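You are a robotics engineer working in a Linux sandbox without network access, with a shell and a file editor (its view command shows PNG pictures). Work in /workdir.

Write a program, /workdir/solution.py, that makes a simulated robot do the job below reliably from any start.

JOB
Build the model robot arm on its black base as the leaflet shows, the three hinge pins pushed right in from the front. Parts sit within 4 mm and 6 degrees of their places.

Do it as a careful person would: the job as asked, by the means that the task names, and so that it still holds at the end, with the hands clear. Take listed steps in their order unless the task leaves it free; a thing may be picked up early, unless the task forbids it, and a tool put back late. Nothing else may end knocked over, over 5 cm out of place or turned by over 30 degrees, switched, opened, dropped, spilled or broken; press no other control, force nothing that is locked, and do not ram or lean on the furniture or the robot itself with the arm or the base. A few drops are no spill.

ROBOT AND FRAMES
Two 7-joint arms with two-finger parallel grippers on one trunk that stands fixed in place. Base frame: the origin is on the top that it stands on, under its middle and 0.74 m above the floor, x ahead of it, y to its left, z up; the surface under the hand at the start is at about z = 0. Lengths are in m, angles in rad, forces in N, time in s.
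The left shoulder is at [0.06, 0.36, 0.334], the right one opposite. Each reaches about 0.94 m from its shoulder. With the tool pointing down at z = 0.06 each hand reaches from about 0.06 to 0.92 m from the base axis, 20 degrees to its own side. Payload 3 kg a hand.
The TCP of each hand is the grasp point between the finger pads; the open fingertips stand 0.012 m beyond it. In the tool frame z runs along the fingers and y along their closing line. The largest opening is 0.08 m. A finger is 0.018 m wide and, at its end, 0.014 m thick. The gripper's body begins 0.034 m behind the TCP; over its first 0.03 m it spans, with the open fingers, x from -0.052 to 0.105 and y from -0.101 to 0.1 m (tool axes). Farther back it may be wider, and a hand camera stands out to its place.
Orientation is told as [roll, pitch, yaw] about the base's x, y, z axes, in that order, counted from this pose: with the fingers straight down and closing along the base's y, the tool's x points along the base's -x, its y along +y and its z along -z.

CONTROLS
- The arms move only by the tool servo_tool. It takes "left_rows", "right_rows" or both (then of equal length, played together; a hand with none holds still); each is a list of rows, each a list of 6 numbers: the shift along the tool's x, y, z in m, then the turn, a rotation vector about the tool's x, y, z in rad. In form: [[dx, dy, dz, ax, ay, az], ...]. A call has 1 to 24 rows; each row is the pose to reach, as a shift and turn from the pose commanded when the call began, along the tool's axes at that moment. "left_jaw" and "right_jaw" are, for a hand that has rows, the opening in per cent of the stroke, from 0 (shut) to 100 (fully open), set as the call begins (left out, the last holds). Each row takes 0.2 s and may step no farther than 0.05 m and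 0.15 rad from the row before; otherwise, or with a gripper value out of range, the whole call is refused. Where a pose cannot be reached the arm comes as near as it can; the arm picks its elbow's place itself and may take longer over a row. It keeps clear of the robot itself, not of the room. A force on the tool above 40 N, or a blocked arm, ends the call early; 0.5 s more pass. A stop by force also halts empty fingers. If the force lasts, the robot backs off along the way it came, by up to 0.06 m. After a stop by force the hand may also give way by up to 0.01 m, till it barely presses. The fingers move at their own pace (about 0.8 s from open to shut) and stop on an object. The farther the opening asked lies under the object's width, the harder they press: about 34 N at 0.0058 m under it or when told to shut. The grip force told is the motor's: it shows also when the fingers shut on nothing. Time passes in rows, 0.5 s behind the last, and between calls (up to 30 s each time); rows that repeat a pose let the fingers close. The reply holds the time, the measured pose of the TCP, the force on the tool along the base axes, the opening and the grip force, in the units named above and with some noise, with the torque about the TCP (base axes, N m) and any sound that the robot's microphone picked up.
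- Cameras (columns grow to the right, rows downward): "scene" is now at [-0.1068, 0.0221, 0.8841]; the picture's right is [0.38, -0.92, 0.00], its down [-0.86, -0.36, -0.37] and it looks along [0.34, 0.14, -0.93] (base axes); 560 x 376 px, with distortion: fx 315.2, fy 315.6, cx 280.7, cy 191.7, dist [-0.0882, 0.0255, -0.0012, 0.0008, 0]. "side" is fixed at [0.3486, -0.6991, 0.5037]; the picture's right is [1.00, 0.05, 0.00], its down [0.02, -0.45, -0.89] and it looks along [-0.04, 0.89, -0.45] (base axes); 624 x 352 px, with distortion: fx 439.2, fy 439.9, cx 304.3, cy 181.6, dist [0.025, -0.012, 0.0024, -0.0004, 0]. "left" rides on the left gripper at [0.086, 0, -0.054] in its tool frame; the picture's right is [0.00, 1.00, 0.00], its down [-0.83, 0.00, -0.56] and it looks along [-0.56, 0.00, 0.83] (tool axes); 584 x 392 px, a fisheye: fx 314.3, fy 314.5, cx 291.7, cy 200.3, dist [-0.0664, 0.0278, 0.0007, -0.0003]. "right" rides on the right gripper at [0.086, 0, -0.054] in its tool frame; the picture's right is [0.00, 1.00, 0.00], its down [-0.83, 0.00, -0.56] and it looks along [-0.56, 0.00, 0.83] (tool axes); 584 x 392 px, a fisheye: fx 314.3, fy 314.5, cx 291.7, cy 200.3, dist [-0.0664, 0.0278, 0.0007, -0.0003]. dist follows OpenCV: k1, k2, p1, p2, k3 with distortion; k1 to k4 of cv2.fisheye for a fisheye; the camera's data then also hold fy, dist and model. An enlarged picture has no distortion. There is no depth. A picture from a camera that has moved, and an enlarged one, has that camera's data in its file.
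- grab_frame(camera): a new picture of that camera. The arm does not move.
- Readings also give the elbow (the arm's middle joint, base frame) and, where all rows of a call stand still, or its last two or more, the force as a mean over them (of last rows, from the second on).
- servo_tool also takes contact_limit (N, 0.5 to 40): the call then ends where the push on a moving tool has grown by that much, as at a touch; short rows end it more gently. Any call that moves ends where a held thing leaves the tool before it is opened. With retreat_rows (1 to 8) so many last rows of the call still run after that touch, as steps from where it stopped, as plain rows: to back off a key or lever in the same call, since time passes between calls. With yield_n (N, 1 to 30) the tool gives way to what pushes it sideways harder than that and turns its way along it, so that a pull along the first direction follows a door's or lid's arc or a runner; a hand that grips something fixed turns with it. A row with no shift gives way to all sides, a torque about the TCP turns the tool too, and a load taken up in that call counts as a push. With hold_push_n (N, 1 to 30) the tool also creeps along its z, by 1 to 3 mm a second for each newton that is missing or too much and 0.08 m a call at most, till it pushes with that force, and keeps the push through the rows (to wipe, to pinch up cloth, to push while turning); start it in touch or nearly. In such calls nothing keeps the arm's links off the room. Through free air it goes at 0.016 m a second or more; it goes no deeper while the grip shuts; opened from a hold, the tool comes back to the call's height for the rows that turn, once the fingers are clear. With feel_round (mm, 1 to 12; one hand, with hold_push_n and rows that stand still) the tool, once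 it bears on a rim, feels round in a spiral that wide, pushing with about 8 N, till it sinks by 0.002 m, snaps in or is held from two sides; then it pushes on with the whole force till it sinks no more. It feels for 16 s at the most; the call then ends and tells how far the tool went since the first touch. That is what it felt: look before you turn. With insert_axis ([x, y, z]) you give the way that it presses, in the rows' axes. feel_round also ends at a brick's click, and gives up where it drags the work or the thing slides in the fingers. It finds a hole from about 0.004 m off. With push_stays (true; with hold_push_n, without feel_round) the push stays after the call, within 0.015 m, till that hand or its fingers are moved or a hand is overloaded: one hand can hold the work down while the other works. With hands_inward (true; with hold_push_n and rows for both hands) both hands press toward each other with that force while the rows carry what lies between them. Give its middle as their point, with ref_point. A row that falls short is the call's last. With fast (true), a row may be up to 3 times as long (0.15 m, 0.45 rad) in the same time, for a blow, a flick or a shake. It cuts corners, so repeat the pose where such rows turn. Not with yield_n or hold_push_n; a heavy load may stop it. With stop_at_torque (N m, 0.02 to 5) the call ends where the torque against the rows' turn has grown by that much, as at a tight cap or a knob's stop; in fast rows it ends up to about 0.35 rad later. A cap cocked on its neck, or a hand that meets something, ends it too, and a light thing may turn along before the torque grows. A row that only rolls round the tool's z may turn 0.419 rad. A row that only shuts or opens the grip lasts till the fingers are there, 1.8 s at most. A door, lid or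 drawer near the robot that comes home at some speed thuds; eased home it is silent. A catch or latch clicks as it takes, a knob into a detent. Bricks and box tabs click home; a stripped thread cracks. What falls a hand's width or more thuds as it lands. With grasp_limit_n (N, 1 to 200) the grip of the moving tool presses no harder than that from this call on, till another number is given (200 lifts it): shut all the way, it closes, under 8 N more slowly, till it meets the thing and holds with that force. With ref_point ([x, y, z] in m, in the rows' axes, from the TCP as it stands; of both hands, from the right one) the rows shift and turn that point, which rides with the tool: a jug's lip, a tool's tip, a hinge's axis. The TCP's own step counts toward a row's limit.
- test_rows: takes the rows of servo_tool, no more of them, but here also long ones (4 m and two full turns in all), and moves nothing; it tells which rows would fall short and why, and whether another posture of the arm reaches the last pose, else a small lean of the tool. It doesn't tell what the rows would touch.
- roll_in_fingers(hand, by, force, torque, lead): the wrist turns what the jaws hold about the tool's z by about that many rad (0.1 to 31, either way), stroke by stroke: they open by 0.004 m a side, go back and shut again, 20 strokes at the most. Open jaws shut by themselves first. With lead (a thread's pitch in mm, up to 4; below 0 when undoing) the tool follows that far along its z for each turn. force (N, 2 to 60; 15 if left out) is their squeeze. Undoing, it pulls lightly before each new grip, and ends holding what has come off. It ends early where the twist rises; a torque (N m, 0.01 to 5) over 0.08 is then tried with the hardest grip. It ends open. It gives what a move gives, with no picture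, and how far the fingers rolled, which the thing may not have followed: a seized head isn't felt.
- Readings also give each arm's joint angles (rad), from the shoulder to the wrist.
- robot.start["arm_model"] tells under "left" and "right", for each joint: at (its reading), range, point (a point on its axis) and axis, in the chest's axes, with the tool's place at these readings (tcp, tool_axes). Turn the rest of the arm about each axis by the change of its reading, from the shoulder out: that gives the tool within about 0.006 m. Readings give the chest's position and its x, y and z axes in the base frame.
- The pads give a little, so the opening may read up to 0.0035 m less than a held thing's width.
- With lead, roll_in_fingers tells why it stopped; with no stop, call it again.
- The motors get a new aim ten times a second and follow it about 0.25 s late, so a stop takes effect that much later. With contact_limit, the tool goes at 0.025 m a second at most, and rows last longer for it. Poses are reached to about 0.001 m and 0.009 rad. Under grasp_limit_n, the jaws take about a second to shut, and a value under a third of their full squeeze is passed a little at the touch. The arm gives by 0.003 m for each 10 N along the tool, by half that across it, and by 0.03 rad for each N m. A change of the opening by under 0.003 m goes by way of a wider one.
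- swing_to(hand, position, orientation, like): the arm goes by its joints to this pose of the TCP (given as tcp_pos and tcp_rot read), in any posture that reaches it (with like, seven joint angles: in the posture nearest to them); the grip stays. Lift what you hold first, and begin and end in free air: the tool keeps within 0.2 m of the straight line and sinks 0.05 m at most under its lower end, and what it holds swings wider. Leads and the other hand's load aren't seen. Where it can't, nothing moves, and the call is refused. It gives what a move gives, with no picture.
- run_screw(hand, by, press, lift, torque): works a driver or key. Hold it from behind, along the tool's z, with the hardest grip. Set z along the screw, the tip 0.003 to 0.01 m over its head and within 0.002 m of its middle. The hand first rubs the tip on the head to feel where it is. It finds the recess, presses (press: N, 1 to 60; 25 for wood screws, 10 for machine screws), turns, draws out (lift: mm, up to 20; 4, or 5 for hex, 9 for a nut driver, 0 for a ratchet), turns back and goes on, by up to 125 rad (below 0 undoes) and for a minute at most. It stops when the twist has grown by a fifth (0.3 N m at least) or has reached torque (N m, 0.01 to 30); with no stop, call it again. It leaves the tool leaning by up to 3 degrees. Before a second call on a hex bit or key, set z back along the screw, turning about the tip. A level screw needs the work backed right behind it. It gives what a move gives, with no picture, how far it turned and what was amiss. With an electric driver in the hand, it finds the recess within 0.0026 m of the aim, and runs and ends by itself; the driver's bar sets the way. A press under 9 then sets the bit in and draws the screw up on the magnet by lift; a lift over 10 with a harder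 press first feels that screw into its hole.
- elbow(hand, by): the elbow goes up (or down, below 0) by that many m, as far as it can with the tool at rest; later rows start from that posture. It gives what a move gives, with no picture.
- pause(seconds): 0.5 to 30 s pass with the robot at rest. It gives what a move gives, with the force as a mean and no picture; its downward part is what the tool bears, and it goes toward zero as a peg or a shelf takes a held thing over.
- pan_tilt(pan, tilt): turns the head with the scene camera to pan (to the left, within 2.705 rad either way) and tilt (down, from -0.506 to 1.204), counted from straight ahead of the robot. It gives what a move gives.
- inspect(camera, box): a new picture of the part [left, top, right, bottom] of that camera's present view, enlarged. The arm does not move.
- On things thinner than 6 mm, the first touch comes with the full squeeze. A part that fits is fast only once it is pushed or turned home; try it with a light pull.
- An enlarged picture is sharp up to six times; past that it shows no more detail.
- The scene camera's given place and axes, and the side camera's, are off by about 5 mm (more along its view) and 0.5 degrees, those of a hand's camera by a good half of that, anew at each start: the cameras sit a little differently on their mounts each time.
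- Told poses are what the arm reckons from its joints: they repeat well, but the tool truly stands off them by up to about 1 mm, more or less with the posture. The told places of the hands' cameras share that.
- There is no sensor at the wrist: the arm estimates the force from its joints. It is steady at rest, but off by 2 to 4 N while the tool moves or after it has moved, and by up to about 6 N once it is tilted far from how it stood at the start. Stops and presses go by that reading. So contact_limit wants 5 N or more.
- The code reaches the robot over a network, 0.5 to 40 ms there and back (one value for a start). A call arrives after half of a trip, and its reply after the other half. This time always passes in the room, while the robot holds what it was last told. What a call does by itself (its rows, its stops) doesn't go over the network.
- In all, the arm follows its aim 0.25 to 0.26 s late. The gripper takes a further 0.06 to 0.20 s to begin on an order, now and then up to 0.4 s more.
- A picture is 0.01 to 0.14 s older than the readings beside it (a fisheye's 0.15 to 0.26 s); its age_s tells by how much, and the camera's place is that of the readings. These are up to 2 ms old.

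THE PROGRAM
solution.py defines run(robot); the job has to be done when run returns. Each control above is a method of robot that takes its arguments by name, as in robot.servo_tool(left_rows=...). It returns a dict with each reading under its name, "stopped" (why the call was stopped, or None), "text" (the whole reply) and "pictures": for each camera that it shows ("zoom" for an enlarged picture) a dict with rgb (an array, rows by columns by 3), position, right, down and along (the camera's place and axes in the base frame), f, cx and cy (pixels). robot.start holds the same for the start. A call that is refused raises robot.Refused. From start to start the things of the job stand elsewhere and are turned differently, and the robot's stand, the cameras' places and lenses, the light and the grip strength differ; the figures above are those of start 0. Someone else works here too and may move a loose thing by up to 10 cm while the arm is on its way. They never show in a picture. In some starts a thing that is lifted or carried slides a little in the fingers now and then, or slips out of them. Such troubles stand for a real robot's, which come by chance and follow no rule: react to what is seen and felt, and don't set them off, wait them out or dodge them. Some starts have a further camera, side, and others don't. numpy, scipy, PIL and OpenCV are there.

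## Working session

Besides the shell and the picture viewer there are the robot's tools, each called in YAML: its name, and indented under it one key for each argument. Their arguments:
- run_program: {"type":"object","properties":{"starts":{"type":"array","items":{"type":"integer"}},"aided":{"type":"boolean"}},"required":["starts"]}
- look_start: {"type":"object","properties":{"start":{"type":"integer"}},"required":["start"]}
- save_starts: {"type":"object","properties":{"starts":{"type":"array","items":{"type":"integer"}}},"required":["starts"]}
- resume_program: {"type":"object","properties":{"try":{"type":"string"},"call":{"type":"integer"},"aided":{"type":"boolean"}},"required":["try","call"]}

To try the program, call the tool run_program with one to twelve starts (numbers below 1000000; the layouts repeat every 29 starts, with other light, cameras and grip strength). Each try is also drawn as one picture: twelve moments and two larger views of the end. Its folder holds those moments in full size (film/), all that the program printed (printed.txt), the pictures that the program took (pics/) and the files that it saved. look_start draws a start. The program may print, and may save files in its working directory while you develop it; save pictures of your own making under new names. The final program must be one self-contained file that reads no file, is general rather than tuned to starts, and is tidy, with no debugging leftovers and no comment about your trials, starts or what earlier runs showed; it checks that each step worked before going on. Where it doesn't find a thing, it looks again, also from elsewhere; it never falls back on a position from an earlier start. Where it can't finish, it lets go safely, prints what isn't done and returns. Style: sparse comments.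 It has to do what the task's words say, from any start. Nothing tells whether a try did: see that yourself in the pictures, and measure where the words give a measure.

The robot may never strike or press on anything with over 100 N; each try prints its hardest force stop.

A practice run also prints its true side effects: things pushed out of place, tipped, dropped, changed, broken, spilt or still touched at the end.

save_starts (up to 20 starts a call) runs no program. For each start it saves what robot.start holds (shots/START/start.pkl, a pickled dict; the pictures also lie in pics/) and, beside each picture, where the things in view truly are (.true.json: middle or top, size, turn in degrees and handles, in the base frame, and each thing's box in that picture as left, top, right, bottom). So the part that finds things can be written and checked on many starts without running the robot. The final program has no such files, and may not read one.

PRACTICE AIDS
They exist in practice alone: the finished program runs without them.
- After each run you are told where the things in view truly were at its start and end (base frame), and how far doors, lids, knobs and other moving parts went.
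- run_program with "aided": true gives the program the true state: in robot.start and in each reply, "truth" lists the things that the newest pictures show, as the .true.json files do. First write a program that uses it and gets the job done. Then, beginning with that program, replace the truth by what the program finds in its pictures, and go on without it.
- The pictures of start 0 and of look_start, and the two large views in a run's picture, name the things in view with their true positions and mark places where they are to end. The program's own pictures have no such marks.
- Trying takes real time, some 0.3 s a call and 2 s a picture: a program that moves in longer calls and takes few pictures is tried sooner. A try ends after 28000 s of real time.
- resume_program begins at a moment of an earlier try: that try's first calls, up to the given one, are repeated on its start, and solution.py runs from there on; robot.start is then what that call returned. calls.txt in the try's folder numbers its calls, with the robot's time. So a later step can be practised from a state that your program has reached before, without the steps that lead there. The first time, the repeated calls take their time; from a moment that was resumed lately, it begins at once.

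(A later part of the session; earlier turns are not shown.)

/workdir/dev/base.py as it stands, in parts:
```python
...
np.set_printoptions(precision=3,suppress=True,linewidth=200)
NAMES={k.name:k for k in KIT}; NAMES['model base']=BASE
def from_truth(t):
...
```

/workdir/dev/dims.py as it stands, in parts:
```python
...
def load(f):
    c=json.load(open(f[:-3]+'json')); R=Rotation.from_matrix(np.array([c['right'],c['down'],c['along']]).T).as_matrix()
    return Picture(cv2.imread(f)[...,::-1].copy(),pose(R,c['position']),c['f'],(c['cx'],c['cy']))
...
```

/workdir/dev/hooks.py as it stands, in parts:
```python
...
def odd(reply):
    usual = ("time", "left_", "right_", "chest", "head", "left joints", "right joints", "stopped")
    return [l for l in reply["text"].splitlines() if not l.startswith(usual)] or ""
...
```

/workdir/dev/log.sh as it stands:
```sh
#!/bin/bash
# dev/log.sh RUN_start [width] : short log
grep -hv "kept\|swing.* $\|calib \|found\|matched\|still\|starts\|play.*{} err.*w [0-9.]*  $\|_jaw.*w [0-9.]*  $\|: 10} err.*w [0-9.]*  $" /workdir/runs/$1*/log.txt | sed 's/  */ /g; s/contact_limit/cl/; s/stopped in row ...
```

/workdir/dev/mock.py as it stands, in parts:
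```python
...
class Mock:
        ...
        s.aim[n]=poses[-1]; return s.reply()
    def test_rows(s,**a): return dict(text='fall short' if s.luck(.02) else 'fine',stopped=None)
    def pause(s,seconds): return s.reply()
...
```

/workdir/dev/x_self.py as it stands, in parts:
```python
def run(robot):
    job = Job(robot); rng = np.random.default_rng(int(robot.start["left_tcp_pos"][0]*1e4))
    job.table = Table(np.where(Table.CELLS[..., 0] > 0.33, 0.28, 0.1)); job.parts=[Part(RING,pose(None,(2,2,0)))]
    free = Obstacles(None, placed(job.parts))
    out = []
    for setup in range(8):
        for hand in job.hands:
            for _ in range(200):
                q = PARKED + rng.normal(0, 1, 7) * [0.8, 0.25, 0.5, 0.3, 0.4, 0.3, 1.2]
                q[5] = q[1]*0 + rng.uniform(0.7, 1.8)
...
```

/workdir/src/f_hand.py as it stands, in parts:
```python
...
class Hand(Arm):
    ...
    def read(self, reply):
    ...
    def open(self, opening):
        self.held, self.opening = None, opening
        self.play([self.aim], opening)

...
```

View /workdir/runs/029_start0/film.png

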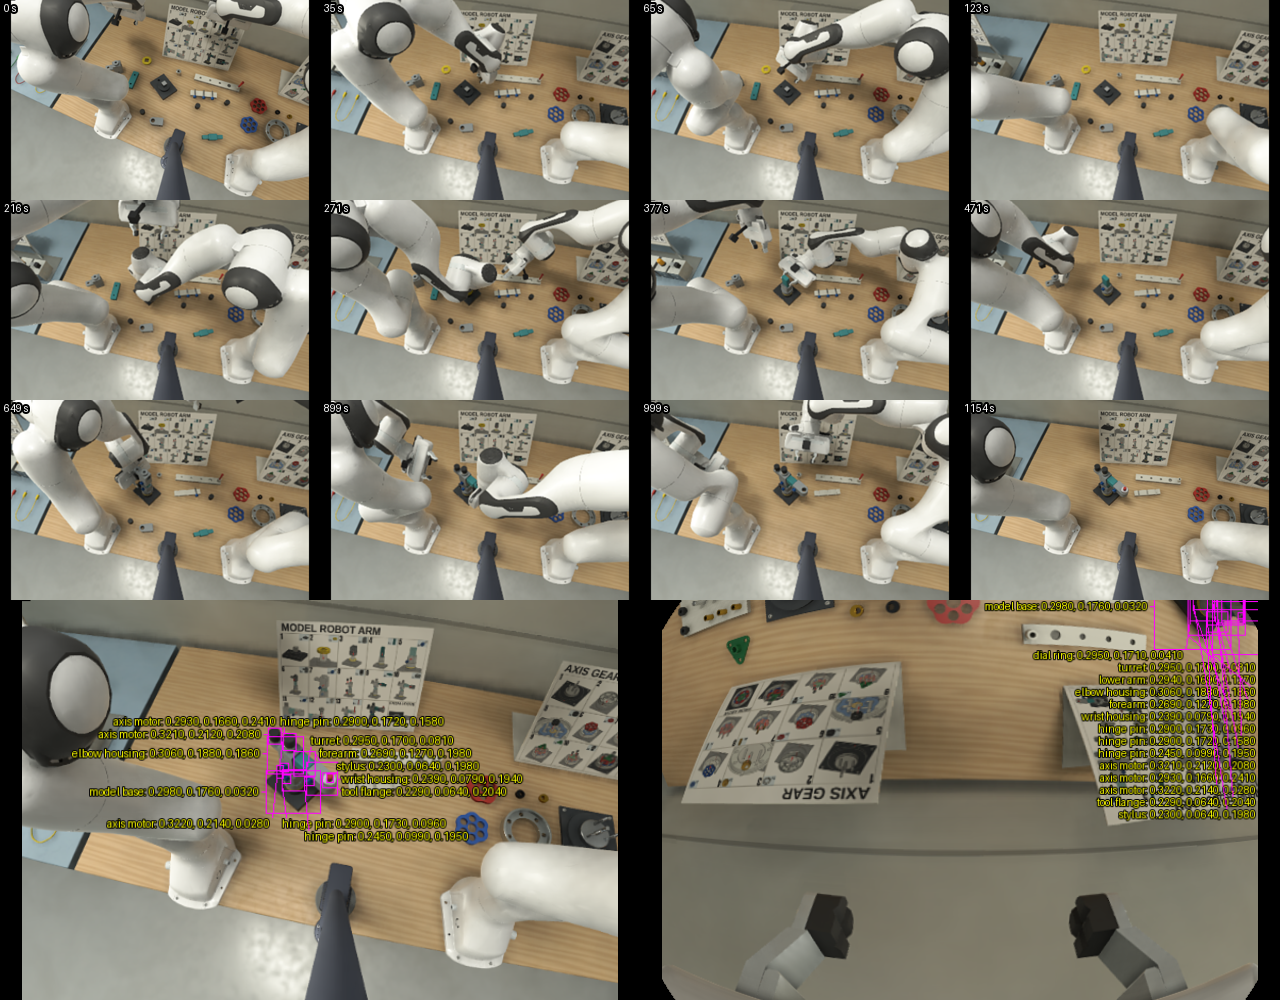

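```bash
cd /workdir && sed -i 's/usual = ("time"/usual = ("stops so far", "time"/' dev/hooks.py && sed -i 's#^grep -hv \(.*\) /workdir/runs/$1\*/log.txt | sed#sed "s/\\[.stops so far[^]]*\\]//" /workdir/runs/$1*/log.txt | grep -v \1 | sed#' dev/log.sh && cat > dev/rc.py <<'EOF'
import pickle,numpy as np
np.set_printoptions(precision=3,suppress=True,linewidth=200)
def calls(run):
    f=open(f'/workdir/runs/{run}/calls.pkl','rb'); out=[]
    try:
        while True: out.append(pickle.load(f))
    except EOFError: return out
EOF
python - <<'EOF'
exec(open('/workdir/dev/rc.py').read())
c=calls('029_start10')
k=next(i for i,(n,a,r) in enumerate(c) if isinstance(r,dict) and r.get('stopped') and '40 N' in r['stopped'])
for i in range(k-13,k+3):
    n,a,r=c[i]
    if 'left_tcp_pos' in r: print(i,n,{x:v for x,v in a.items() if x in('contact_limit','left_jaw')},r['time'],r['left_tcp_pos'],r['left_contact_force'],r['left_wrist_torque'],r['left_grip_width'],r['left_grip_force'],[t['centre'] for t in r.get('truth',[]) if t['name']=='model base'])
print(c[k][2]['stopped']); print(c[k-1][2]['stopped'])
for run in ('029_start14','029_start22'):
    c=calls(run); seen=0
    for i,(n,a,r) in enumerate(c):
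        if n=='test_rows' and 'fall short' in r['text'] and seen<7: seen+=1; print(run,i,r['text'][:260].replace('\n',' '))
        if isinstance(r,str): print(run,i,n,r[:150])  if seen<3 else 0
EOF
```

```text
88 servo_tool {} 131.7 [0.3262, 0.0328, 0.1042] [-0.9, -0.8, 0.7] [0.04, -0.33, 0.2] 0.0421 0.0 [[0.332, 0.032, 0.032]]
89 servo_tool {'contact_limit': 10} 134.8 [0.3263, 0.0324, 0.0552] [-1.5, -1.5, 0.7] [0.09, -0.17, 0.27] 0.0421 0.2 [[0.332, 0.032, 0.032]]
90 servo_tool {'left_jaw': 0.0} 136.4 [0.3263, 0.0325, 0.0552] [-1.6, -3.0, 0.4] [0.17, -0.46, 0.34] 0.024 28.9 [[0.332, 0.032, 0.032]]
91 servo_tool {} 139.3 [0.3268, 0.0318, 0.1359] [-2.5, -0.8, -26.0] [-0.06, -0.12, -0.07] 0.024 29.1 [[0.332, 0.031, 0.111]]
92 swing_to {} 140.7 [0.3266, 0.0316, 0.1206] [-3.0, -0.6, -24.9] [0.24, -0.27, 0.13] 0.024 29.1 [[0.331, 0.028, 0.096]]
94 pause {} 141.8 [0.327, 0.032, 0.1212] [-2.1, 0.1, -24.1] [0.15, -0.25, 0.09] 0.024 29.0 [[0.332, 0.028, 0.097]]
96 servo_tool {} 143.3 [0.3249, 0.0313, 0.0812] [-0.9, -1.0, -23.6] [0.24, 0.0, 0.12] 0.024 29.2 [[0.33, 0.028, 0.057]]
97 servo_tool {} 145.2 [0.3259, 0.0325, 0.063] [0.0, -0.1, -23.2] [0.21, -0.02, 0.08] 0.024 28.9 [[0.331, 0.029, 0.038]]
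98 servo_tool {'contact_limit': 5} 147.0 [0.326, 0.0332, 0.0585] [-0.5, -0.3, -23.5] [0.16, -0.01, 0.08] 0.024 28.7 [[0.33, 0.03, 0.033]]
99 servo_tool {'contact_limit': 5} 148.0 [0.3259, 0.0331, 0.0585] [-2.4, -0.7, -24.2] [0.11, -0.19, 0.06] 0.024 28.8 [[0.33, 0.03, 0.033]]
100 servo_tool {'contact_limit': 5} 149.2 [0.3257, 0.0331, 0.0573] [-2.1, 0.2, -23.1] [0.04, -0.13, 0.09] 0.024 28.9 [[0.33, 0.029, 0.032]]
101 servo_tool {'left_jaw': 52.5} 149.9 [0.3264, 0.0323, 0.0571] [0.4, 1.8, 1.0] [-0.04, -0.24, 0.13] 0.024 1.4 [[0.33, 0.029, 0.032]]
102 servo_tool {} 152.1 [0.3239, 0.0346, 0.1321] [-0.8, -0.6, -0.8] [0.16, -0.11, 0.15] 0.0235 0.0 [[0.33, 0.029, 0.032]]
stopped in row 1 (left hand): the force on the tool passed its limit at 40 N (the readings are from after the stop); the commanded pose is now the measured one
stopped in row 3 (left hand): the force on the tool changed by as much as was asked; the commanded pose now lies on the row's line, as far along as the tool got
029_start14 107 swing_to it found no way there; nothing moved
029_start14 176 left hand would fall short: row 2, 3, 4 (row 2: the arm would meet the robot's body; short by 0.035 m and 0.0 rad; no clear posture reaches the last pose from here; it does with the tool turned by [-0.262, 0.436, 0.122] rad about the base axes)
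029_start14 177 left hand would fall short: row 2, 3, 4 (row 2: the arm would meet the robot's body; short by 0.035 m and 0.0 rad; no clear posture reaches the last pose from here; it does with the tool turned by [-0.262, 0.436, 0.122] rad about the base axes)
029_start14 211 right hand would fall short: row 2, 3, 4 (row 2: the arm would meet the robot's body; short by 0.012 m and 0.0 rad; no clear posture reaches the last pose from here)
029_start14 212 right hand would fall short: row 2, 3, 4 (row 2: the arm would meet the robot's body; short by 0.012 m and 0.0 rad; no clear posture reaches the last pose from here)
029_start22 350 swing_to it found no way there; nothing moved
029_start22 525 swing_to it found no way there; nothing moved
029_start22 562 swing_to it found no way there; nothing moved
029_start22 564 swing_to it found no way there; nothing moved
029_start22 566 swing_to it found no way there; nothing moved
029_start22 568 swing_to it found no way there; nothing moved
029_start22 569 swing_to it found no way there; nothing moved
029_start22 570 swing_to it found no way there; nothing moved
029_start22 572 swing_to it found no way there; nothing moved
029_start22 573 swing_to it found no way there; nothing moved
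029_start22 574 swing_to it found no way there; nothing moved
029_start22 575 swing_to it found no way there; nothing moved
029_start22 576 swing_to it found no way there; nothing moved
029_start22 577 swing_to it found no way there; nothing moved
029_start22 578 swing_to it found no way there; nothing moved
029_start22 579 swing_to it found no way there; nothing moved
029_start22 580 swing_to it found no way there; nothing moved
029_start22 581 swing_to it found no way there; nothing moved
029_start22 582 swing_to it found no way there; nothing moved
029_start22 583 swing_to it found no way there; nothing moved
029_start22 584 swing_to it found no way there; nothing moved
029_start22 585 swing_to it found no way there; nothing moved
029_start22 586 swing_to it found no way there; nothing moved
029_start22 587 swing_to it found no way there; nothing moved
029_start22 588 swing_to it found no way there; nothing moved
029_start22 589 swing_to it found no way there; nothing moved
029_start22 590 swing_to it found no way there; nothing moved
029_start22 591 swing_to it found no way there; nothing moved
029_start22 592 swing_to it found no way there; nothing moved
029_start22 593 swing_to it found no way there; nothing moved
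029_start22 594 swing_to it found no way there; nothing moved
029_start22 595 swing_to it found no way there; nothing moved
029_start22 596 swing_to it found no way there; nothing moved
029_start22 597 swing_to it found no way there; nothing moved
029_start22 629 swing_to it found no way there; nothing moved
029_start22 631 swing_to it found no way there; nothing moved
029_start22 633 swing_to it found no way there; nothing moved
029_start22 635 swing_to it found no way there; nothing moved
029_start22 636 swing_to it found no way there; nothing moved
029_start22 638 swing_to it found no way there; nothing moved
029_start22 639 swing_to it found no way there; nothing moved
029_start22 641 swing_to it found no way there; nothing moved
029_start22 642 left hand would fall short: row 1, 2, 3, 4 (row 1: the arm would meet the robot's body; short by 0.002 m and 0.052 rad; no clear posture reaches the last pose from here; it does with the tool turned by [-0.227, 0.14, 0.0] rad about the base axes)
029_start22 643 left hand would fall short: row 1, 2, 3, 4 (row 1: the arm would meet the robot's body; short by 0.002 m and 0.052 rad; no clear posture reaches the last pose from here; it does with the tool turned by [-0.227, 0.14, 0.0] rad about the base axes)
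029_start22 675 swing_to it found no way there; nothing moved
029_start22 677 swing_to it found no way there; nothing moved
029_start22 679 swing_to it found no way there; nothing moved
029_start22 680 swing_to it found no way there; nothing moved
029_start22 681 swing_to it found no way there; nothing moved
029_start22 682 swing_to it found no way there; nothing moved
029_start22 684 swing_to it found no way there; nothing moved
029_start22 685 swing_to it found no way there; nothing moved
029_start22 686 swing_to it found no way there; nothing moved
029_start22 687 swing_to it found no way there; nothing moved
029_start22 688 swing_to it found no way there; nothing moved
029_start22 689 swing_to it found no way there; nothing moved
029_start22 690 swing_to it found no way there; nothing moved
029_start22 691 swing_to it found no way there; nothing moved
029_start22 692 swing_to it found no way there; nothing moved
029_start22 693 swing_to it found no way there; nothing moved
029_start22 694 swing_to it found no way there; nothing moved
029_start22 695 swing_to it found no way there; nothing moved
029_start22 696 swing_to it found no way there; nothing moved
029_start22 697 swing_to it found no way there; nothing moved
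029_start22 698 swing_to it found no way there; nothing moved
029_start22 699 swing_to it found no way there; nothing moved
029_start22 700 swing_to it found no way there; nothing moved
029_start22 701 swing_to it found no way there; nothing moved
029_start22 702 swing_to it found no way there; nothing moved
029_start22 703 swing_to it found no way there; nothing moved
029_start22 704 swing_to it found no way there; nothing moved
029_start22 705 swing_to it found no way there; nothing moved
029_start22 710 swing_to it found no way there; nothing moved
029_start22 712 swing_to it found no way there; nothing moved
029_start22 714 swing_to it found no way there; nothing moved
029_start22 716 swing_to it found no way there; nothing moved
029_start22 746 swing_to it found no way there; nothing moved
029_start22 748 swing_to it found no way there; nothing moved
029_start22 750 swing_to it found no way there; nothing moved
029_start22 752 swing_to it found no way there; nothing moved
029_start22 753 swing_to it found no way there; nothing moved
029_start22 754 swing_to it found no way there; nothing moved
029_start22 756 swing_to it found no way there; nothing moved
029_start22 758 swing_to it found no way there; nothing moved
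029_start22 759 left hand would fall short: row 1, 2, 3, 4 (row 1: the arm would meet the robot's body; short by 0.005 m and 0.052 rad; no clear posture reaches the last pose from here; it does with the tool turned by [-0.227, 0.14, 0.0] rad about the base axes)
029_start22 760 left hand would fall short: row 1, 2, 3, 4 (row 1: the arm would meet the robot's body; short by 0.005 m and 0.052 rad; no clear posture reaches the last pose from here; it does with the tool turned by [-0.227, 0.14, 0.0] rad about the base axes)
029_start22 935 left hand would fall short: row 1, 2, 3, 4 (row 1: the arm would meet the robot's body; short by 0.005 m and 0.0 rad; no clear posture reaches the last pose from here; it does with the tool turned by [-0.227, 0.14, 0.0] rad about the base axes)
029_start22 936 left hand would fall short: row 1, 2, 3, 4 (row 1: the arm would meet the robot's body; short by 0.005 m and 0.0 rad; no clear posture reaches the last pose from here; it does with the tool turned by [-0.227, 0.14, 0.0] rad about the base axes)
029_start22 986 left hand would fall short: row 1, 2, 3, 4 (row 1: the arm would meet the robot's body; short by 0.003 m and 0.035 rad; no clear posture reaches the last pose from here; it does with the tool turned by [-0.227, 0.14, 0.0] rad about the base axes)
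```

```bash
cd /workdir && dev/log.sh 029_start22 210 | grep -v "check\|align\|doubt\|short\|spot\|play" | awk '/STEP wrist pin/{f=1} f' | head -24; dev/log.sh 029_start22 120 | grep "aside\|trouble\|site\|plan wrist pin" | head -14
```

```text
303/31.1 STEP wrist pin | hinge pin left fit [ 0.0 -0. -1. ] [-0.0 0.2 -0.9] skew 0.000 [ 0.3 -0.1 0.2 ]
304/31.6 halved 3 left [1.422, 0.394, -0.15, 2.253, 0.52, 0.681, 1.047] [1.321, 0.655, 0.0, 1.774, -0.01, 0.707, 0.801]
304/31.6 halved 2 left [1.361, 0.529, -0.065, 2.009, 0.243, 0.696, 0.932] [1.321, 0.655, 0.0, 1.774, -0.01, 0.707, 0.801]
304/31.7 halved 1 left [1.344, 0.595, -0.035, 1.888, 0.124, 0.705, 0.862] [1.321, 0.655, 0.0, 1.774, -0.01, 0.707, 0.801]
304/31.7 halved 0 left [1.351, 0.627, -0.038, 1.829, 0.077, 0.707, 0.819] [1.321, 0.655, 0.0, 1.774, -0.01, 0.707, 0.801]
304/31.7 halved 3 left [1.351, 0.627, -0.038, 1.829, 0.077, 0.707, 0.819] [1.321, 0.655, 0.0, 1.774, -0.01, 0.707, 0.801]
304/31.7 halved 2 left [1.351, 0.627, -0.038, 1.829, 0.077, 0.707, 0.819] [1.336, 0.641, -0.019, 1.801, 0.033, 0.707, 0.8]
304/31.7 halved 1 left [1.325, 0.635, -0.007, 1.815, 0.038, 0.705, 0.8] [1.336, 0.641, -0.019, 1.801, 0.033, 0.707, 0.8]
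304/31.7 halved 0 left [1.325, 0.635, -0.007, 1.815, 0.038, 0.705, 0.8] [1.331, 0.638, -0.013, 1.808, 0.036, 0.706, 0.815]
304/31.7 halved 3 left [1.325, 0.635, -0.007, 1.815, 0.038, 0.705, 0.8] [1.321, 0.655, 0.0, 1.774, -0.01, 0.707, 0.801]
304/31.7 halved 2 left [1.325, 0.635, -0.007, 1.815, 0.038, 0.705, 0.8] [1.323, 0.645, -0.003, 1.794, 0.014, 0.706, 0.811]
304/31.7 halved 1 left [1.325, 0.635, -0.007, 1.815, 0.038, 0.705, 0.8] [1.324, 0.64, -0.005, 1.805, 0.026, 0.705, 0.815]
304/31.7 halved 0 left [1.325, 0.635, -0.007, 1.815, 0.038, 0.705, 0.8] [1.325, 0.638, -0.006, 1.81, 0.032, 0.705, 0.818]
304/31.7 halved 3 left [1.325, 0.635, -0.007, 1.815, 0.038, 0.705, 0.8] [1.321, 0.655, 0.0, 1.774, -0.01, 0.707, 0.801]
304/31.7 halved 2 left [1.325, 0.635, -0.007, 1.815, 0.038, 0.705, 0.8] [1.323, 0.645, -0.003, 1.794, 0.014, 0.706, 0.811]
304/31.7 halved 1 left [1.325, 0.635, -0.007, 1.815, 0.038, 0.705, 0.8] [1.324, 0.64, -0.005, 1.805, 0.026, 0.705, 0.815]
304/31.7 halved 0 left [1.325, 0.635, -0.007, 1.815, 0.038, 0.705, 0.8] [1.325, 0.638, -0.006, 1.81, 0.032, 0.705, 0.818]
304/31.7 no route left [1.325, 0.635, -0.007, 1.815, 0.038, 0.705, 0.8] [1.321, 0.655, 0.0, 1.774, -0.01, 0.707, 0.801] [0.784, -0.599, 0.007, 1.499, 0.01, 1.641, -0.009]
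304/31.7 halved 3 left [1.325, 0.635, -0.007, 1.815, 0.038, 0.705, 0.8] [1.321, 0.655, 0.0, 1.774, -0.01, 0.707, 0.801]
304/31.7 halved 2 left [1.325, 0.635, -0.007, 1.815, 0.038, 0.705, 0.8] [1.323, 0.645, -0.003, 1.794, 0.014, 0.706, 0.811]
304/31.7 halved 1 left [1.325, 0.635, -0.007, 1.815, 0.038, 0.705, 0.8] [1.324, 0.64, -0.005, 1.805, 0.026, 0.705, 0.815]
304/31.7 halved 0 left [1.325, 0.635, -0.007, 1.815, 0.038, 0.705, 0.8] [1.325, 0.638, -0.006, 1.81, 0.032, 0.705, 0.818]
304/31.7 halved 3 left [1.325, 0.635, -0.007, 1.815, 0.038, 0.705, 0.8] [1.321, 0.655, 0.0, 1.774, -0.01, 0.707, 0.801]
304/31.7 halved 2 left [1.325, 0.635, -0.007, 1.815, 0.038, 0.705, 0.8] [1.323, 0.645, -0.003, 1.794, 0.014, 0.706, 0.811]
 42/4.5 trouble 0.000 dial ring
 62/5.0 plan wrist pin 12.000 inf 0
 90/5.5 plan wrist pin 4.000 inf 0
118/6.0 plan wrist pin -4.000 inf 0
134/6.3 plan wrist pin -10.000 2.983 1
235/30.0 plan wrist pin 12.000 inf 0
261/30.4 plan wrist pin 4.000 inf 0
288/30.9 plan wrist pin -4.000 inf 0
303/31.1 plan wrist pin -10.000 2.689 1
319/32.5 plan wrist pin 12.000 inf 0
344/32.9 plan wrist pin 4.000 inf 0
369/33.3 plan wrist pin -4.000 inf 0
383/33.6 plan wrist pin -10.000 2.820 1
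398/35.1 plan wrist pin 12.000 inf 0
```

```bash
cd /workdir; wc -l src/*.py dev/hooks.py; cat src/f_hand.py
```

```text
   269 src/a_geom.py
   161 src/b_parts.py
   238 src/c_vision.py
   167 src/d_body.py
   426 src/e_plan.py
   184 src/f_hand.py
   190 src/g_survey.py
   305 src/h_bench.py
   201 src/i_planner.py
   323 src/j_handler.py
    84 src/k_job.py
    53 dev/hooks.py
  2601 total


# ---------------------------------------------------------------- hands and cameras

MOUNT = pose(np.array([[0, 1, 0], [-0.8279, 0, -0.5609], [-0.5609, 0, 0.8279]]).T, (0.086, 0, -0.054))


class Mishap(Exception):
    """Something did not go as planned; the step starts again from what is there now."""


def camera_pose(data):
    R = Rotation.from_matrix(np.array([data["right"], data["down"], data["along"]]).T).as_matrix()
    return pose(R, data["position"])


class Camera:
    """told is the pose that the robot reports; told @ fix is where the camera really sits."""

    def __init__(self, robot, name):
        self.robot, self.name, self.lens = robot, name, robot.start["pictures"][name]
        self.size = np.array(self.lens["rgb"].shape[1::-1])
        self.told, self.fix = camera_pose(self.lens), np.eye(4)

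    @property
    def eye(self):
        return (self.told @ self.fix)[:3, 3]

    def turn(self, pan, tilt):
        self.robot.pan_tilt(pan=pan, tilt=tilt)

    def pixels(self, points):
        lens, v = self.lens, apply(inv(self.told @ self.fix), points)
        side = np.hypot(v[:, 0], v[:, 1]) + 1e-9
        angle, k = np.arctan2(side, v[:, 2]), lens["dist"]
        if lens.get("model") == "fisheye":
            r = angle * np.polyval([*k[::-1], 1], angle ** 2)
        else:
            r = np.tan(np.minimum(angle, 1.0))
            r *= 1 + k[0] * r ** 2 + k[1] * r ** 4
        return lens["f"] * v[:, :2] * (r / side)[:, None] + (lens["cx"], lens["cy"])

    def shows(self, points):
        uv = self.pixels(points)
        return ((uv > 0) & (uv < self.size)).all(1)

    def enlarged(self, middle, half):
        half = np.clip(half, self.size.min() / 12, self.size / 2 - 1)
        middle = np.clip(middle, half + 0.5, self.size - half - 0.5)
        reply = self.robot.inspect(camera=self.name, box=np.r_[middle - half, middle + half].tolist())
        data = reply["pictures"]["zoom"]
        self.told = camera_pose(data)
        return Picture(data["rgb"], self.told @ self.fix, data["f"], (data["cx"], data["cy"]))

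    def zoom(self, points, border):
        """An enlarged picture of the place where the points are."""
        uv = self.pixels(points).clip(0, self.size)
        border *= self.lens["f"] / norm(points.mean(0) - self.eye)
        return self.enlarged((uv.min(0) + uv.max(0)) / 2, np.ptp(uv, axis=0) / 2 + border)

    def overview(self, low, high, pixel=0.8 * MM):
        """Enlarged pictures of the table from low to high, joined as if the camera looked straight down."""
        self.told = camera_pose(self.robot.grab_frame(camera=self.name)["pictures"][self.name])
        width, height = ((np.array(high) - low) / pixel).astype(int)
        whole = Picture(np.zeros((height, width, 3), np.float32), pose(rx(np.pi), self.eye), self.eye[2] / pixel,
                        (self.eye[:2] - (low[0], high[1])) * (1, -1) / pixel)
        whole.blind = np.ones((height, width), bool)
        ground = self.pixels(whole.ground(np.mgrid[:width:25, :height:25].reshape(2, -1).T))
        tiles = (4, 4) if self.name == "scene" else (3, 2)
        half = self.size / tiles / 2
        for index in np.ndindex(*tiles):
            middle = (2 * np.array(index) + 1) * half
            if (abs(ground - middle) < half).all(1).any():
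                tile = self.enlarged(middle, 1.06 * half)
                warp = tile.matrix @ inv(whole.matrix)
                rgba = cv2.warpPerspective(np.dstack([tile.rgb, np.full_like(tile.rgb[..., 0], 255)]), warp, (width, height),
                                           flags=cv2.INTER_LINEAR | cv2.WARP_INVERSE_MAP)
                fresh, shared = (rgba[..., 3] == 255) & whole.blind, (rgba[..., 3] == 255) & ~whole.blind
                gain = np.median((whole.rgb[shared] + 1) / (rgba[shared, :3] + 1.0), axis=0) if shared.sum() > 99 else 1
                whole.rgb[fresh], whole.blind[fresh] = rgba[fresh, :3] * gain, False
        whole.rgb *= 130 / np.median(whole.rgb[~whole.blind, 1])
        return whole


class Hand(Arm):
    def __init__(self, robot, name):
        super().__init__(robot.start, name)
        self.robot, self.camera = robot, Camera(robot, name)
        self.held = self.grip = None
        self.opening, self.way_out, self.wake, self.reach = STROKE, [], [], None
        self.read(robot.start)
        self.aim = self.T

    def read(self, reply):
        name = self.name
        self.T = pose(Rotation.from_euler("xyz", reply[name + "_tcp_rot"]).as_matrix() @ FINGERS_DOWN,
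                      reply[name + "_tcp_pos"])
        self.q, self.width = np.array(reply[name + "_joint angles"]), reply[name + "_grip_width"]
        self.force = np.array(reply.get(name + "_mean force", reply[name + "_contact_force"]))
        self.camera.told = self.T @ MOUNT
        if self.held:
            self.held.T = self.T @ inv(self.grip.T)
        return reply["stopped"]

    @property
    def gear(self):
        balls = hand_balls(self.width, self.side)
        return np.vstack([balls, load_balls(self.held.kind.shape, inv(self.grip.T))]) if self.held else balls

    def rows(self, poses):
        steps = inv(self.aim) @ np.array(poses)
        return {self.name + "_rows": np.c_[steps[:, :3, 3], rotvec(steps[:, :3, :3])].tolist()}

    def reaches(self, poses):
        return "fall short" not in self.robot.test_rows(**self.rows(poses))["text"]

    def play(self, poses, opening=None, **options):
        """Moves through poses, one a row; returns why it was stopped, if it was."""
        if opening is not None:
            options[self.name + "_jaw"] = float(np.clip(100 * opening / STROKE, 0, 100))
        for k in range(0, len(poses), 24):
            reply = self.robot.servo_tool(**self.rows(poses[k:k + 24]), **options)
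            stopped = self.read(reply) or ("out of reach" if "out of reach" in reply["text"] else None)
            note("play", self.name, len(poses[k:k + 24]), options, "err", twist_to(poses[k:k + 24][-1], self.T, self.T[:3, 3]) * 1e3, "F", self.force, "w", self.width, stopped or "", odd(reply))  # dev
            self.aim = self.T if stopped else poses[k:k + 24][-1]
            if stopped:
                return stopped
        return None

    def move(self, *poses, step=20 * MM, **options):
        stopped = self.play(through([self.aim, *poses], step)[1:], **options)
        if stopped:
            raise Mishap(f"the {self.name} hand did not get through: {stopped}")

    def settle(self, T, away):
        """Comes to T by a last step long enough for the motors to take it in full."""
        self.move(twisted(T, np.r_[2.4 * MM * away, 0.024 * away], T[:3, 3]), T, step=12 * MM)

    def rest(self):
        self.read(self.robot.pause(seconds=0.5))

    def open(self, opening):
        self.held, self.opening = None, opening
        self.play([self.aim], opening)

    def shut(self, part, grip):
        self.play([self.aim], 0.0)
        self.held, self.grip = part, grip
        if not self.holds:
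            raise Mishap(f"the {part.kind.name} is not in the grip")

    @property
    def holds(self):
        return self.held is not None and -5 * MM < self.width - self.grip.width < 4 * MM

    def back_out(self):
        """Returns to free air from a tight place."""
        poses, self.way_out = self.way_out, []
        if poses:
            self.move(*poses, step=10 * MM)
        self.reach = None

    def stands_at(self, q):
        off = norm(np.subtract(*self.balls(np.array([self.q, q]), self.gear)[0]), axis=1)
        return off.max() < 60 * MM and off[len(self.radii):].max() < 10 * MM

    def swing(self, q, halvings=3):
        T, self.wake = self.tool(q), [self.q] + self.wake[:9]
        angles = Rotation.from_matrix(T[:3, :3] @ FINGERS_DOWN).as_euler("xyz")
        try:
            reply = self.robot.swing_to(hand=self.name, position=T[:3, 3].tolist(), orientation=angles.tolist(),
                                        like=q.tolist())
        except self.robot.Refused:
            note("halved", halvings, self.name, self.q.round(3).tolist(), q.round(3).tolist())  # dev
            if not halvings:
                raise
            for via in ((self.q + q) / 2, q):
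                self.swing(via, halvings - 1)
            return
        stopped = self.read(reply)
        self.aim = self.T if stopped else T
        note("swing", self.name, "t", reply["time"], "dq", (self.q - q).round(2), "err", twist_to(T, self.T, self.T[:3, 3]) * 1e3, stopped or "")  # dev
        if stopped:
            raise Mishap(f"the {self.name} arm was stopped: {stopped}")
```

```bash
cd /workdir; cat src/i_planner.py
```

```text
# ---------------------------------------------------------------- what to do next

DETOUR, EASY_FIT, HARD_FIT = 1.5, 3.0, 4.8
SITES = sorted(((0.3 + abs(angle) / 360 + shift / 200, angle * DEG, shift * MM * rz(way * np.pi / 4) @ EX)
                for angle in (0, -28, 28, -55, 55, -90, 90, -135, 135, 180) for shift in (0, 45, 90)
                for way in range(8 if shift else 1)), key=lambda site: site[0])[1:]


class Planner(Bench):
    """Chooses hands and grips and, where no grip serves both ends, a place to set a part down and grip it anew."""

    def __init__(self, robot):
        super().__init__(robot)
        self.shy, self.sites, self.well_sited, self.put_off = SHY, [], None, set()

    def fitted(self, step):
        return next((p for p in self.parts if p.step is step), None)

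    def undone(self):
        return [step for step in LEAFLET if not self.fitted(step)]

    def loose(self, kind):
        return [p for p in self.parts if p.kind is kind and not p.step]

    def host(self, step, parts=None):
        return next(p for p in parts or self.parts if p.kind is step.host and (p.step or p.kind is BASE))

    def goal(self, step, parts=None):
        return self.host(step, parts).T @ step.place

    def way(self, step, parts=None):
        return self.host(step, parts).T[:3, :3] @ step.way

    def supposing(self, **changes):
        trial = copy.copy(self)
        vars(trial).update(changes)
        return trial

    def ahead(self, due):
        """The parts as they will stand when a step is due."""
        parts, n = self.standing(), LEAFLET.index(due)
        for step in LEAFLET[:n]:
            if not self.fitted(step):
                parts.append(Part(step.kind, self.goal(step, parts), step))
        return [p for p in parts if p.step or p.kind not in PARTS
                or any(p.kind is step.kind and p.due in (step, None) for step in LEAFLET[n:])]

    def spaces(self, parts, without):
        obstacles = Obstacles(self.table, placed([p for p in parts if p is not without]))
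        return [Space(hand, obstacles, self.other(hand).column, self.shy) for hand in self.hands]

    def beginnings(self, part, parts, askew=False):
        """How a leg can begin: an arm's space, the visit that takes the part unless it is held, and the grips."""
        spaces = self.spaces(parts, part)
        return ([(space, (), [space.arm.grip]) for space in spaces if space.arm.held is part]
                or [(space, (Visit(space, part, part.outward, True, askew=askew),), None) for space in spaces])

    def fitting(self, space, step, parts, grips=None):
        outward = -self.way(step, parts) * (step.depth + 6 * MM)
        return Visit(space, Part(step.kind, self.goal(step, parts), step), outward, False, grips)

    def spots(self, part):
        """Free places on the table that are handy for one arm or the other, with their costs."""
        cells = Table.CELLS[::5, ::5].reshape(-1, 3)
        things = Obstacles(None, placed(self.standing(part))).room(cells + 8 * MM * EZ, ample=0.2)
        room = np.minimum(things, self.table.field[0, ::5, ::5].ravel() * MM) - part.kind.shape.radius
        away = norm(cells - self.base.middle, axis=1)
        costs = 2 * shortfall(room, 80 * MM) + 6 * shortfall(away, 0.3) + 20 * shortfall(0.5, away)
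        costs[(room < 10 * MM) | (cells[:, 0] < 0.12)] = np.inf
        spots = []
        for hand in self.hands * 2:
            handy = costs + ((norm((cells - hand.shoulder)[:, :2], axis=1) - 0.42) / 0.25) ** 2
            k = handy.argmin()
            if handy[k] < np.inf:
                spots.append((0.3 * costs[k], cells[k]))
                costs[norm(cells - cells[k], axis=1) < 0.1] = np.inf
        return spots

    def restings(self, part):
        """Poses in which the part can be left on the table, with their costs."""
        kind, out = part.kind, []
        for cost, spot in self.spots(part):
            for stance, T in enumerate(kind.stances):
                poses = headings(kind, stance) if apply(T, kind.shape.corners)[:, 2].min() < MM else []
                out += [(cost + (stance > 0), Part(kind, shifted(T, spot - apply(T, kind.shape.middle) * [1, 1, 0])))
                        for T in poses[::1 + len(poses) // 13]]
        return out

    def direct(self, step, candidates, limit):
        parts = self.ahead(step)
        return cheapest([(0, [take + (self.fitting(space, step, parts, grips),)])
                         for part in candidates for space, take, grips in self.beginnings(part, parts)], limit)

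    def detour(self, step, candidates, limit):
        """Sets a part down now where it can be gripped well when the step is due."""
        parts, options = self.ahead(step), []
        for part in candidates:
            beginnings = self.beginnings(part, self.standing(), True)
            fits = [self.fitting(space, step, parts) for space in self.spaces(parts, part)]
            for cost, resting in self.restings(part):
                firsts = [take + (Visit(space, resting, DOWN_TO_TABLE, False, grips),) for space, take, grips in beginnings]
                seconds = [(Visit(put.space, resting, UP, True), put) for put in fits]
                options += [(cost + DETOUR * (1 + part.moves), legs) for legs in itertools.product(firsts, seconds)]
        return cheapest(options, limit)

    def chain(self, step, candidates, limit=14):
        """The cost and the transfers of the best way to fit one of the candidates."""
        direct = self.direct(step, candidates, min(limit, 9))
        if direct[0] < EASY_FIT:
            return direct
        return min(direct, self.detour(step, candidates, min(direct[0], limit)), key=lambda found: found[0])

    def move_to(self, part, restings):
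        beginnings = self.beginnings(part, self.standing(), True)
        return cheapest([(cost, [take + (Visit(space, resting, DOWN_TO_TABLE, False, grips),)])
                         for cost, resting in restings for space, take, grips in beginnings], 14)[1]

    def aside(self, part):
        """Transfers that bring a part to a free place, if possible to one that suits its step."""
        if part.kind is BASE:
            return self.move_to(part, self.sites)
        steps = [step for step in self.undone() if step.kind is part.kind and part.due in (step, None)]
        return steps and self.detour(steps[-1], [part], 14)[1] or self.move_to(part, self.restings(part))

    def clearing(self, step, candidates):
        """Transfers that take a loose part out of the way of a step."""
        marks = np.array([self.goal(step, self.ahead(step))[:3, 3]] + [p.middle for p in candidates])
        away = {p: norm(marks - p.middle, axis=1).min() for p in self.standing(*candidates)}
        near = sorted((p for p in away if p.kind in PARTS and not p.step and away[p] < 0.2), key=away.get)

        def works_without(parts):
            return self.supposing(parts=[p for p in self.parts if p not in parts]).chain(step, candidates)[1]

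        if near and works_without(near):
            n = next(n for n in range(len(near)) if works_without(near[:n + 1]))
            return next(filter(None, map(self.aside, near[n::-1])), None)
        return None

    def trouble(self, T, steps, limit):
        """How hard the steps are with the base at T and no other loose part about; the hardest goes to the front."""
        total = 0.0
        for step in list(steps):
            trial = self.supposing(parts=[Part(BASE, T)] + [p for p in self.parts if p.kind in (RACK, PIN_REST, step.kind)])
            cost = trial.chain(step, trial.loose(step.kind), HARD_FIT + min(limit - total, 5))[0]
            total += np.clip(cost - HARD_FIT, 0, 5)
            if cost > HARD_FIT:
                steps.insert(0, steps.pop(steps.index(step)))
            if total >= limit:
                break
        return total

    def resite(self):
        """Transfers that turn or shift the base, where a step would be too hard with it as it stands."""
        takeable = [part.kind for part in self.parts if part.kind in PARTS
                    and cheapest([(0, [take]) for _, take, _ in self.beginnings(part, [], True)], 9)[1]]
        base, steps = self.base, [step for step in LEAFLET if step.kind in takeable]
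        others = Obstacles(self.table, placed(self.standing(base)))
        rim = BASE.shape.solids[0].skin(10 * MM) * [1, 1, 0] + 12 * MM * EZ
        self.sites, transfers = [(5, Part(BASE, base.T))], None
        least = self.trouble(base.T, steps, np.inf)
        note("  trouble", least, steps[0].title)  # dev
        for cost, angle, shift in SITES:
            site = Part(BASE, pose(rz(angle) @ base.T[:3, :3], base.T[:3, 3] + shift))
            if cost < least and others.room(apply(site.T, rim)).min() > 10 * MM:
                cost += self.trouble(site.T, steps, least - cost)
                if cost < least and (found := self.move_to(base, [(0, site)])):
                    note("  site", cost, angle / DEG, shift)  # dev
                    least, transfers, self.sites = cost, found, [(0, site), self.sites[-1]]
        return transfers

    def prepare(self, step):
        """The transfers that lead to a step, if need be with less room to the robot's own body; marks its part."""
        loose = self.loose(step.kind)
        candidates = [p for p in loose if p.due is step] or [p for p in loose if not p.due] or loose
        for trial in (self.supposing(shy=shy) for shy in (SHY, 4 * MM, -4 * MM, -10 * MM) if candidates):
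            cost, transfers = trial.chain(step, candidates)
            note("  plan", step.title, trial.shy / MM, cost, len(transfers or ()))  # dev
            if transfers:
                transfers[0].part.due = step
            if transfers := transfers or trial.clearing(step, candidates):
                return transfers
        self.put_off.add(step)
        return None

    def plan(self):
        """The next transfers; what has to be moved for any step is moved while the model is still low."""
        step, *later = self.undone()
        for part in (hand.held for hand in self.hands if hand.held):
            return part.kind is step.kind and self.chain(step, [part])[1] or self.aside(part)
        if step is LEAFLET[0] and self.base is not self.well_sited:
            if transfers := self.resite():
                return transfers
            self.well_sited = self.base
        for ahead in [step, *later]:
            if ahead not in self.put_off and not any(p.due is ahead for p in self.parts):
                transfers = self.prepare(ahead)
                if transfers and not transfers[0].goal.step:
                    return transfers
        return self.prepare(step)
```

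```bash
cd /workdir; cat src/k_job.py
```

```text
# ---------------------------------------------------------------- the job

UNLOCKED = [step for step in LEAFLET[1:] if step.level or all(later.host is not step.kind for later in LEAFLET)]


class Job(Handler):
    def advance(self):
        """Makes one transfer."""
        if self.lacking([BASE]):
            raise Mishap("the base is not to be seen")
        for part in self.standing():
            if not part.examined:
                self.examine(part)
        transfer, *_ = self.plan() or [None]
        if not transfer:
            raise Mishap(f"no way to fit the {self.undone()[0].title}")
        note("STEP", self.undone()[0].title, "|", transfer.part.kind.name, transfer.hand.name, "fit" if transfer.goal.step else "aside", transfer.take.T[:3, 2], transfer.put.T[:3, 2], "skew", transfer.take.skew, transfer.goal.middle)  # dev
        if transfer.hand.held or self.pick(transfer):
            (self.insert if transfer.goal.step else self.set_down)(transfer)

    def review(self):
        """Checks all that may have worked loose, and again if something had to be pressed."""
        presses = -1
        while not self.undone() and presses < (presses := sum(part.presses for part in self.parts)):
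            note("REVIEW")  # dev
            for step in UNLOCKED:
                self.confirm(step)

    def back_off(self):
        """Brings both hands into free air; a part that has left the fingers has to be found again."""
        for hand in self.hands:
            hand.rest()
            hand.shunned += [hand.reach.T] if hand.reach else []
            if not hand.holds:
                self.parts = [part for part in self.parts if part is not hand.held]
                hand.open(hand.opening)
            hand.back_out()

    def build(self):
        if self.surveyed:
            self.back_off()
            self.survey()
        else:
            self.first_survey()
        for _ in range(3 * len(LEAFLET)):
            self.review()
            if not self.undone():
                return
            self.advance()

    def leave(self):
        """Puts down what is still held and parks both arms."""
        self.back_off()
        for hand in self.hands * 3:
            if hand.held and (transfers := self.aside(hand.held)):
                self.set_down(transfers[0])
        for hand in self.hands:
            if hand.held:
                above = hand.aim
                hand.play(straight(above, shifted(above, -above[2, 3] * EZ), 4 * MM), contact_limit=6)
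                hand.open(min(hand.width + 12 * MM, STROKE))
                hand.move(above)
            self.travel(hand, PARKED)

    def persist(self, action, tries):
        for _ in range(tries):
            try:
                return action()
            except (Mishap, self.robot.Refused, np.linalg.LinAlgError) as mishap:
                note("MISHAP", mishap)  # dev
                print("Trying again:", mishap)


def run(robot):
    robot = Recorder(robot)  # dev
    job = Job(robot)
    job.persist(job.build, 12)
    job.persist(job.leave, 3)
    for step in LEAFLET:
        if not job.fitted(step) or not job.sits(step, 4, 6):
            print("Not done:", step.title)
    finale(job)  # dev
```

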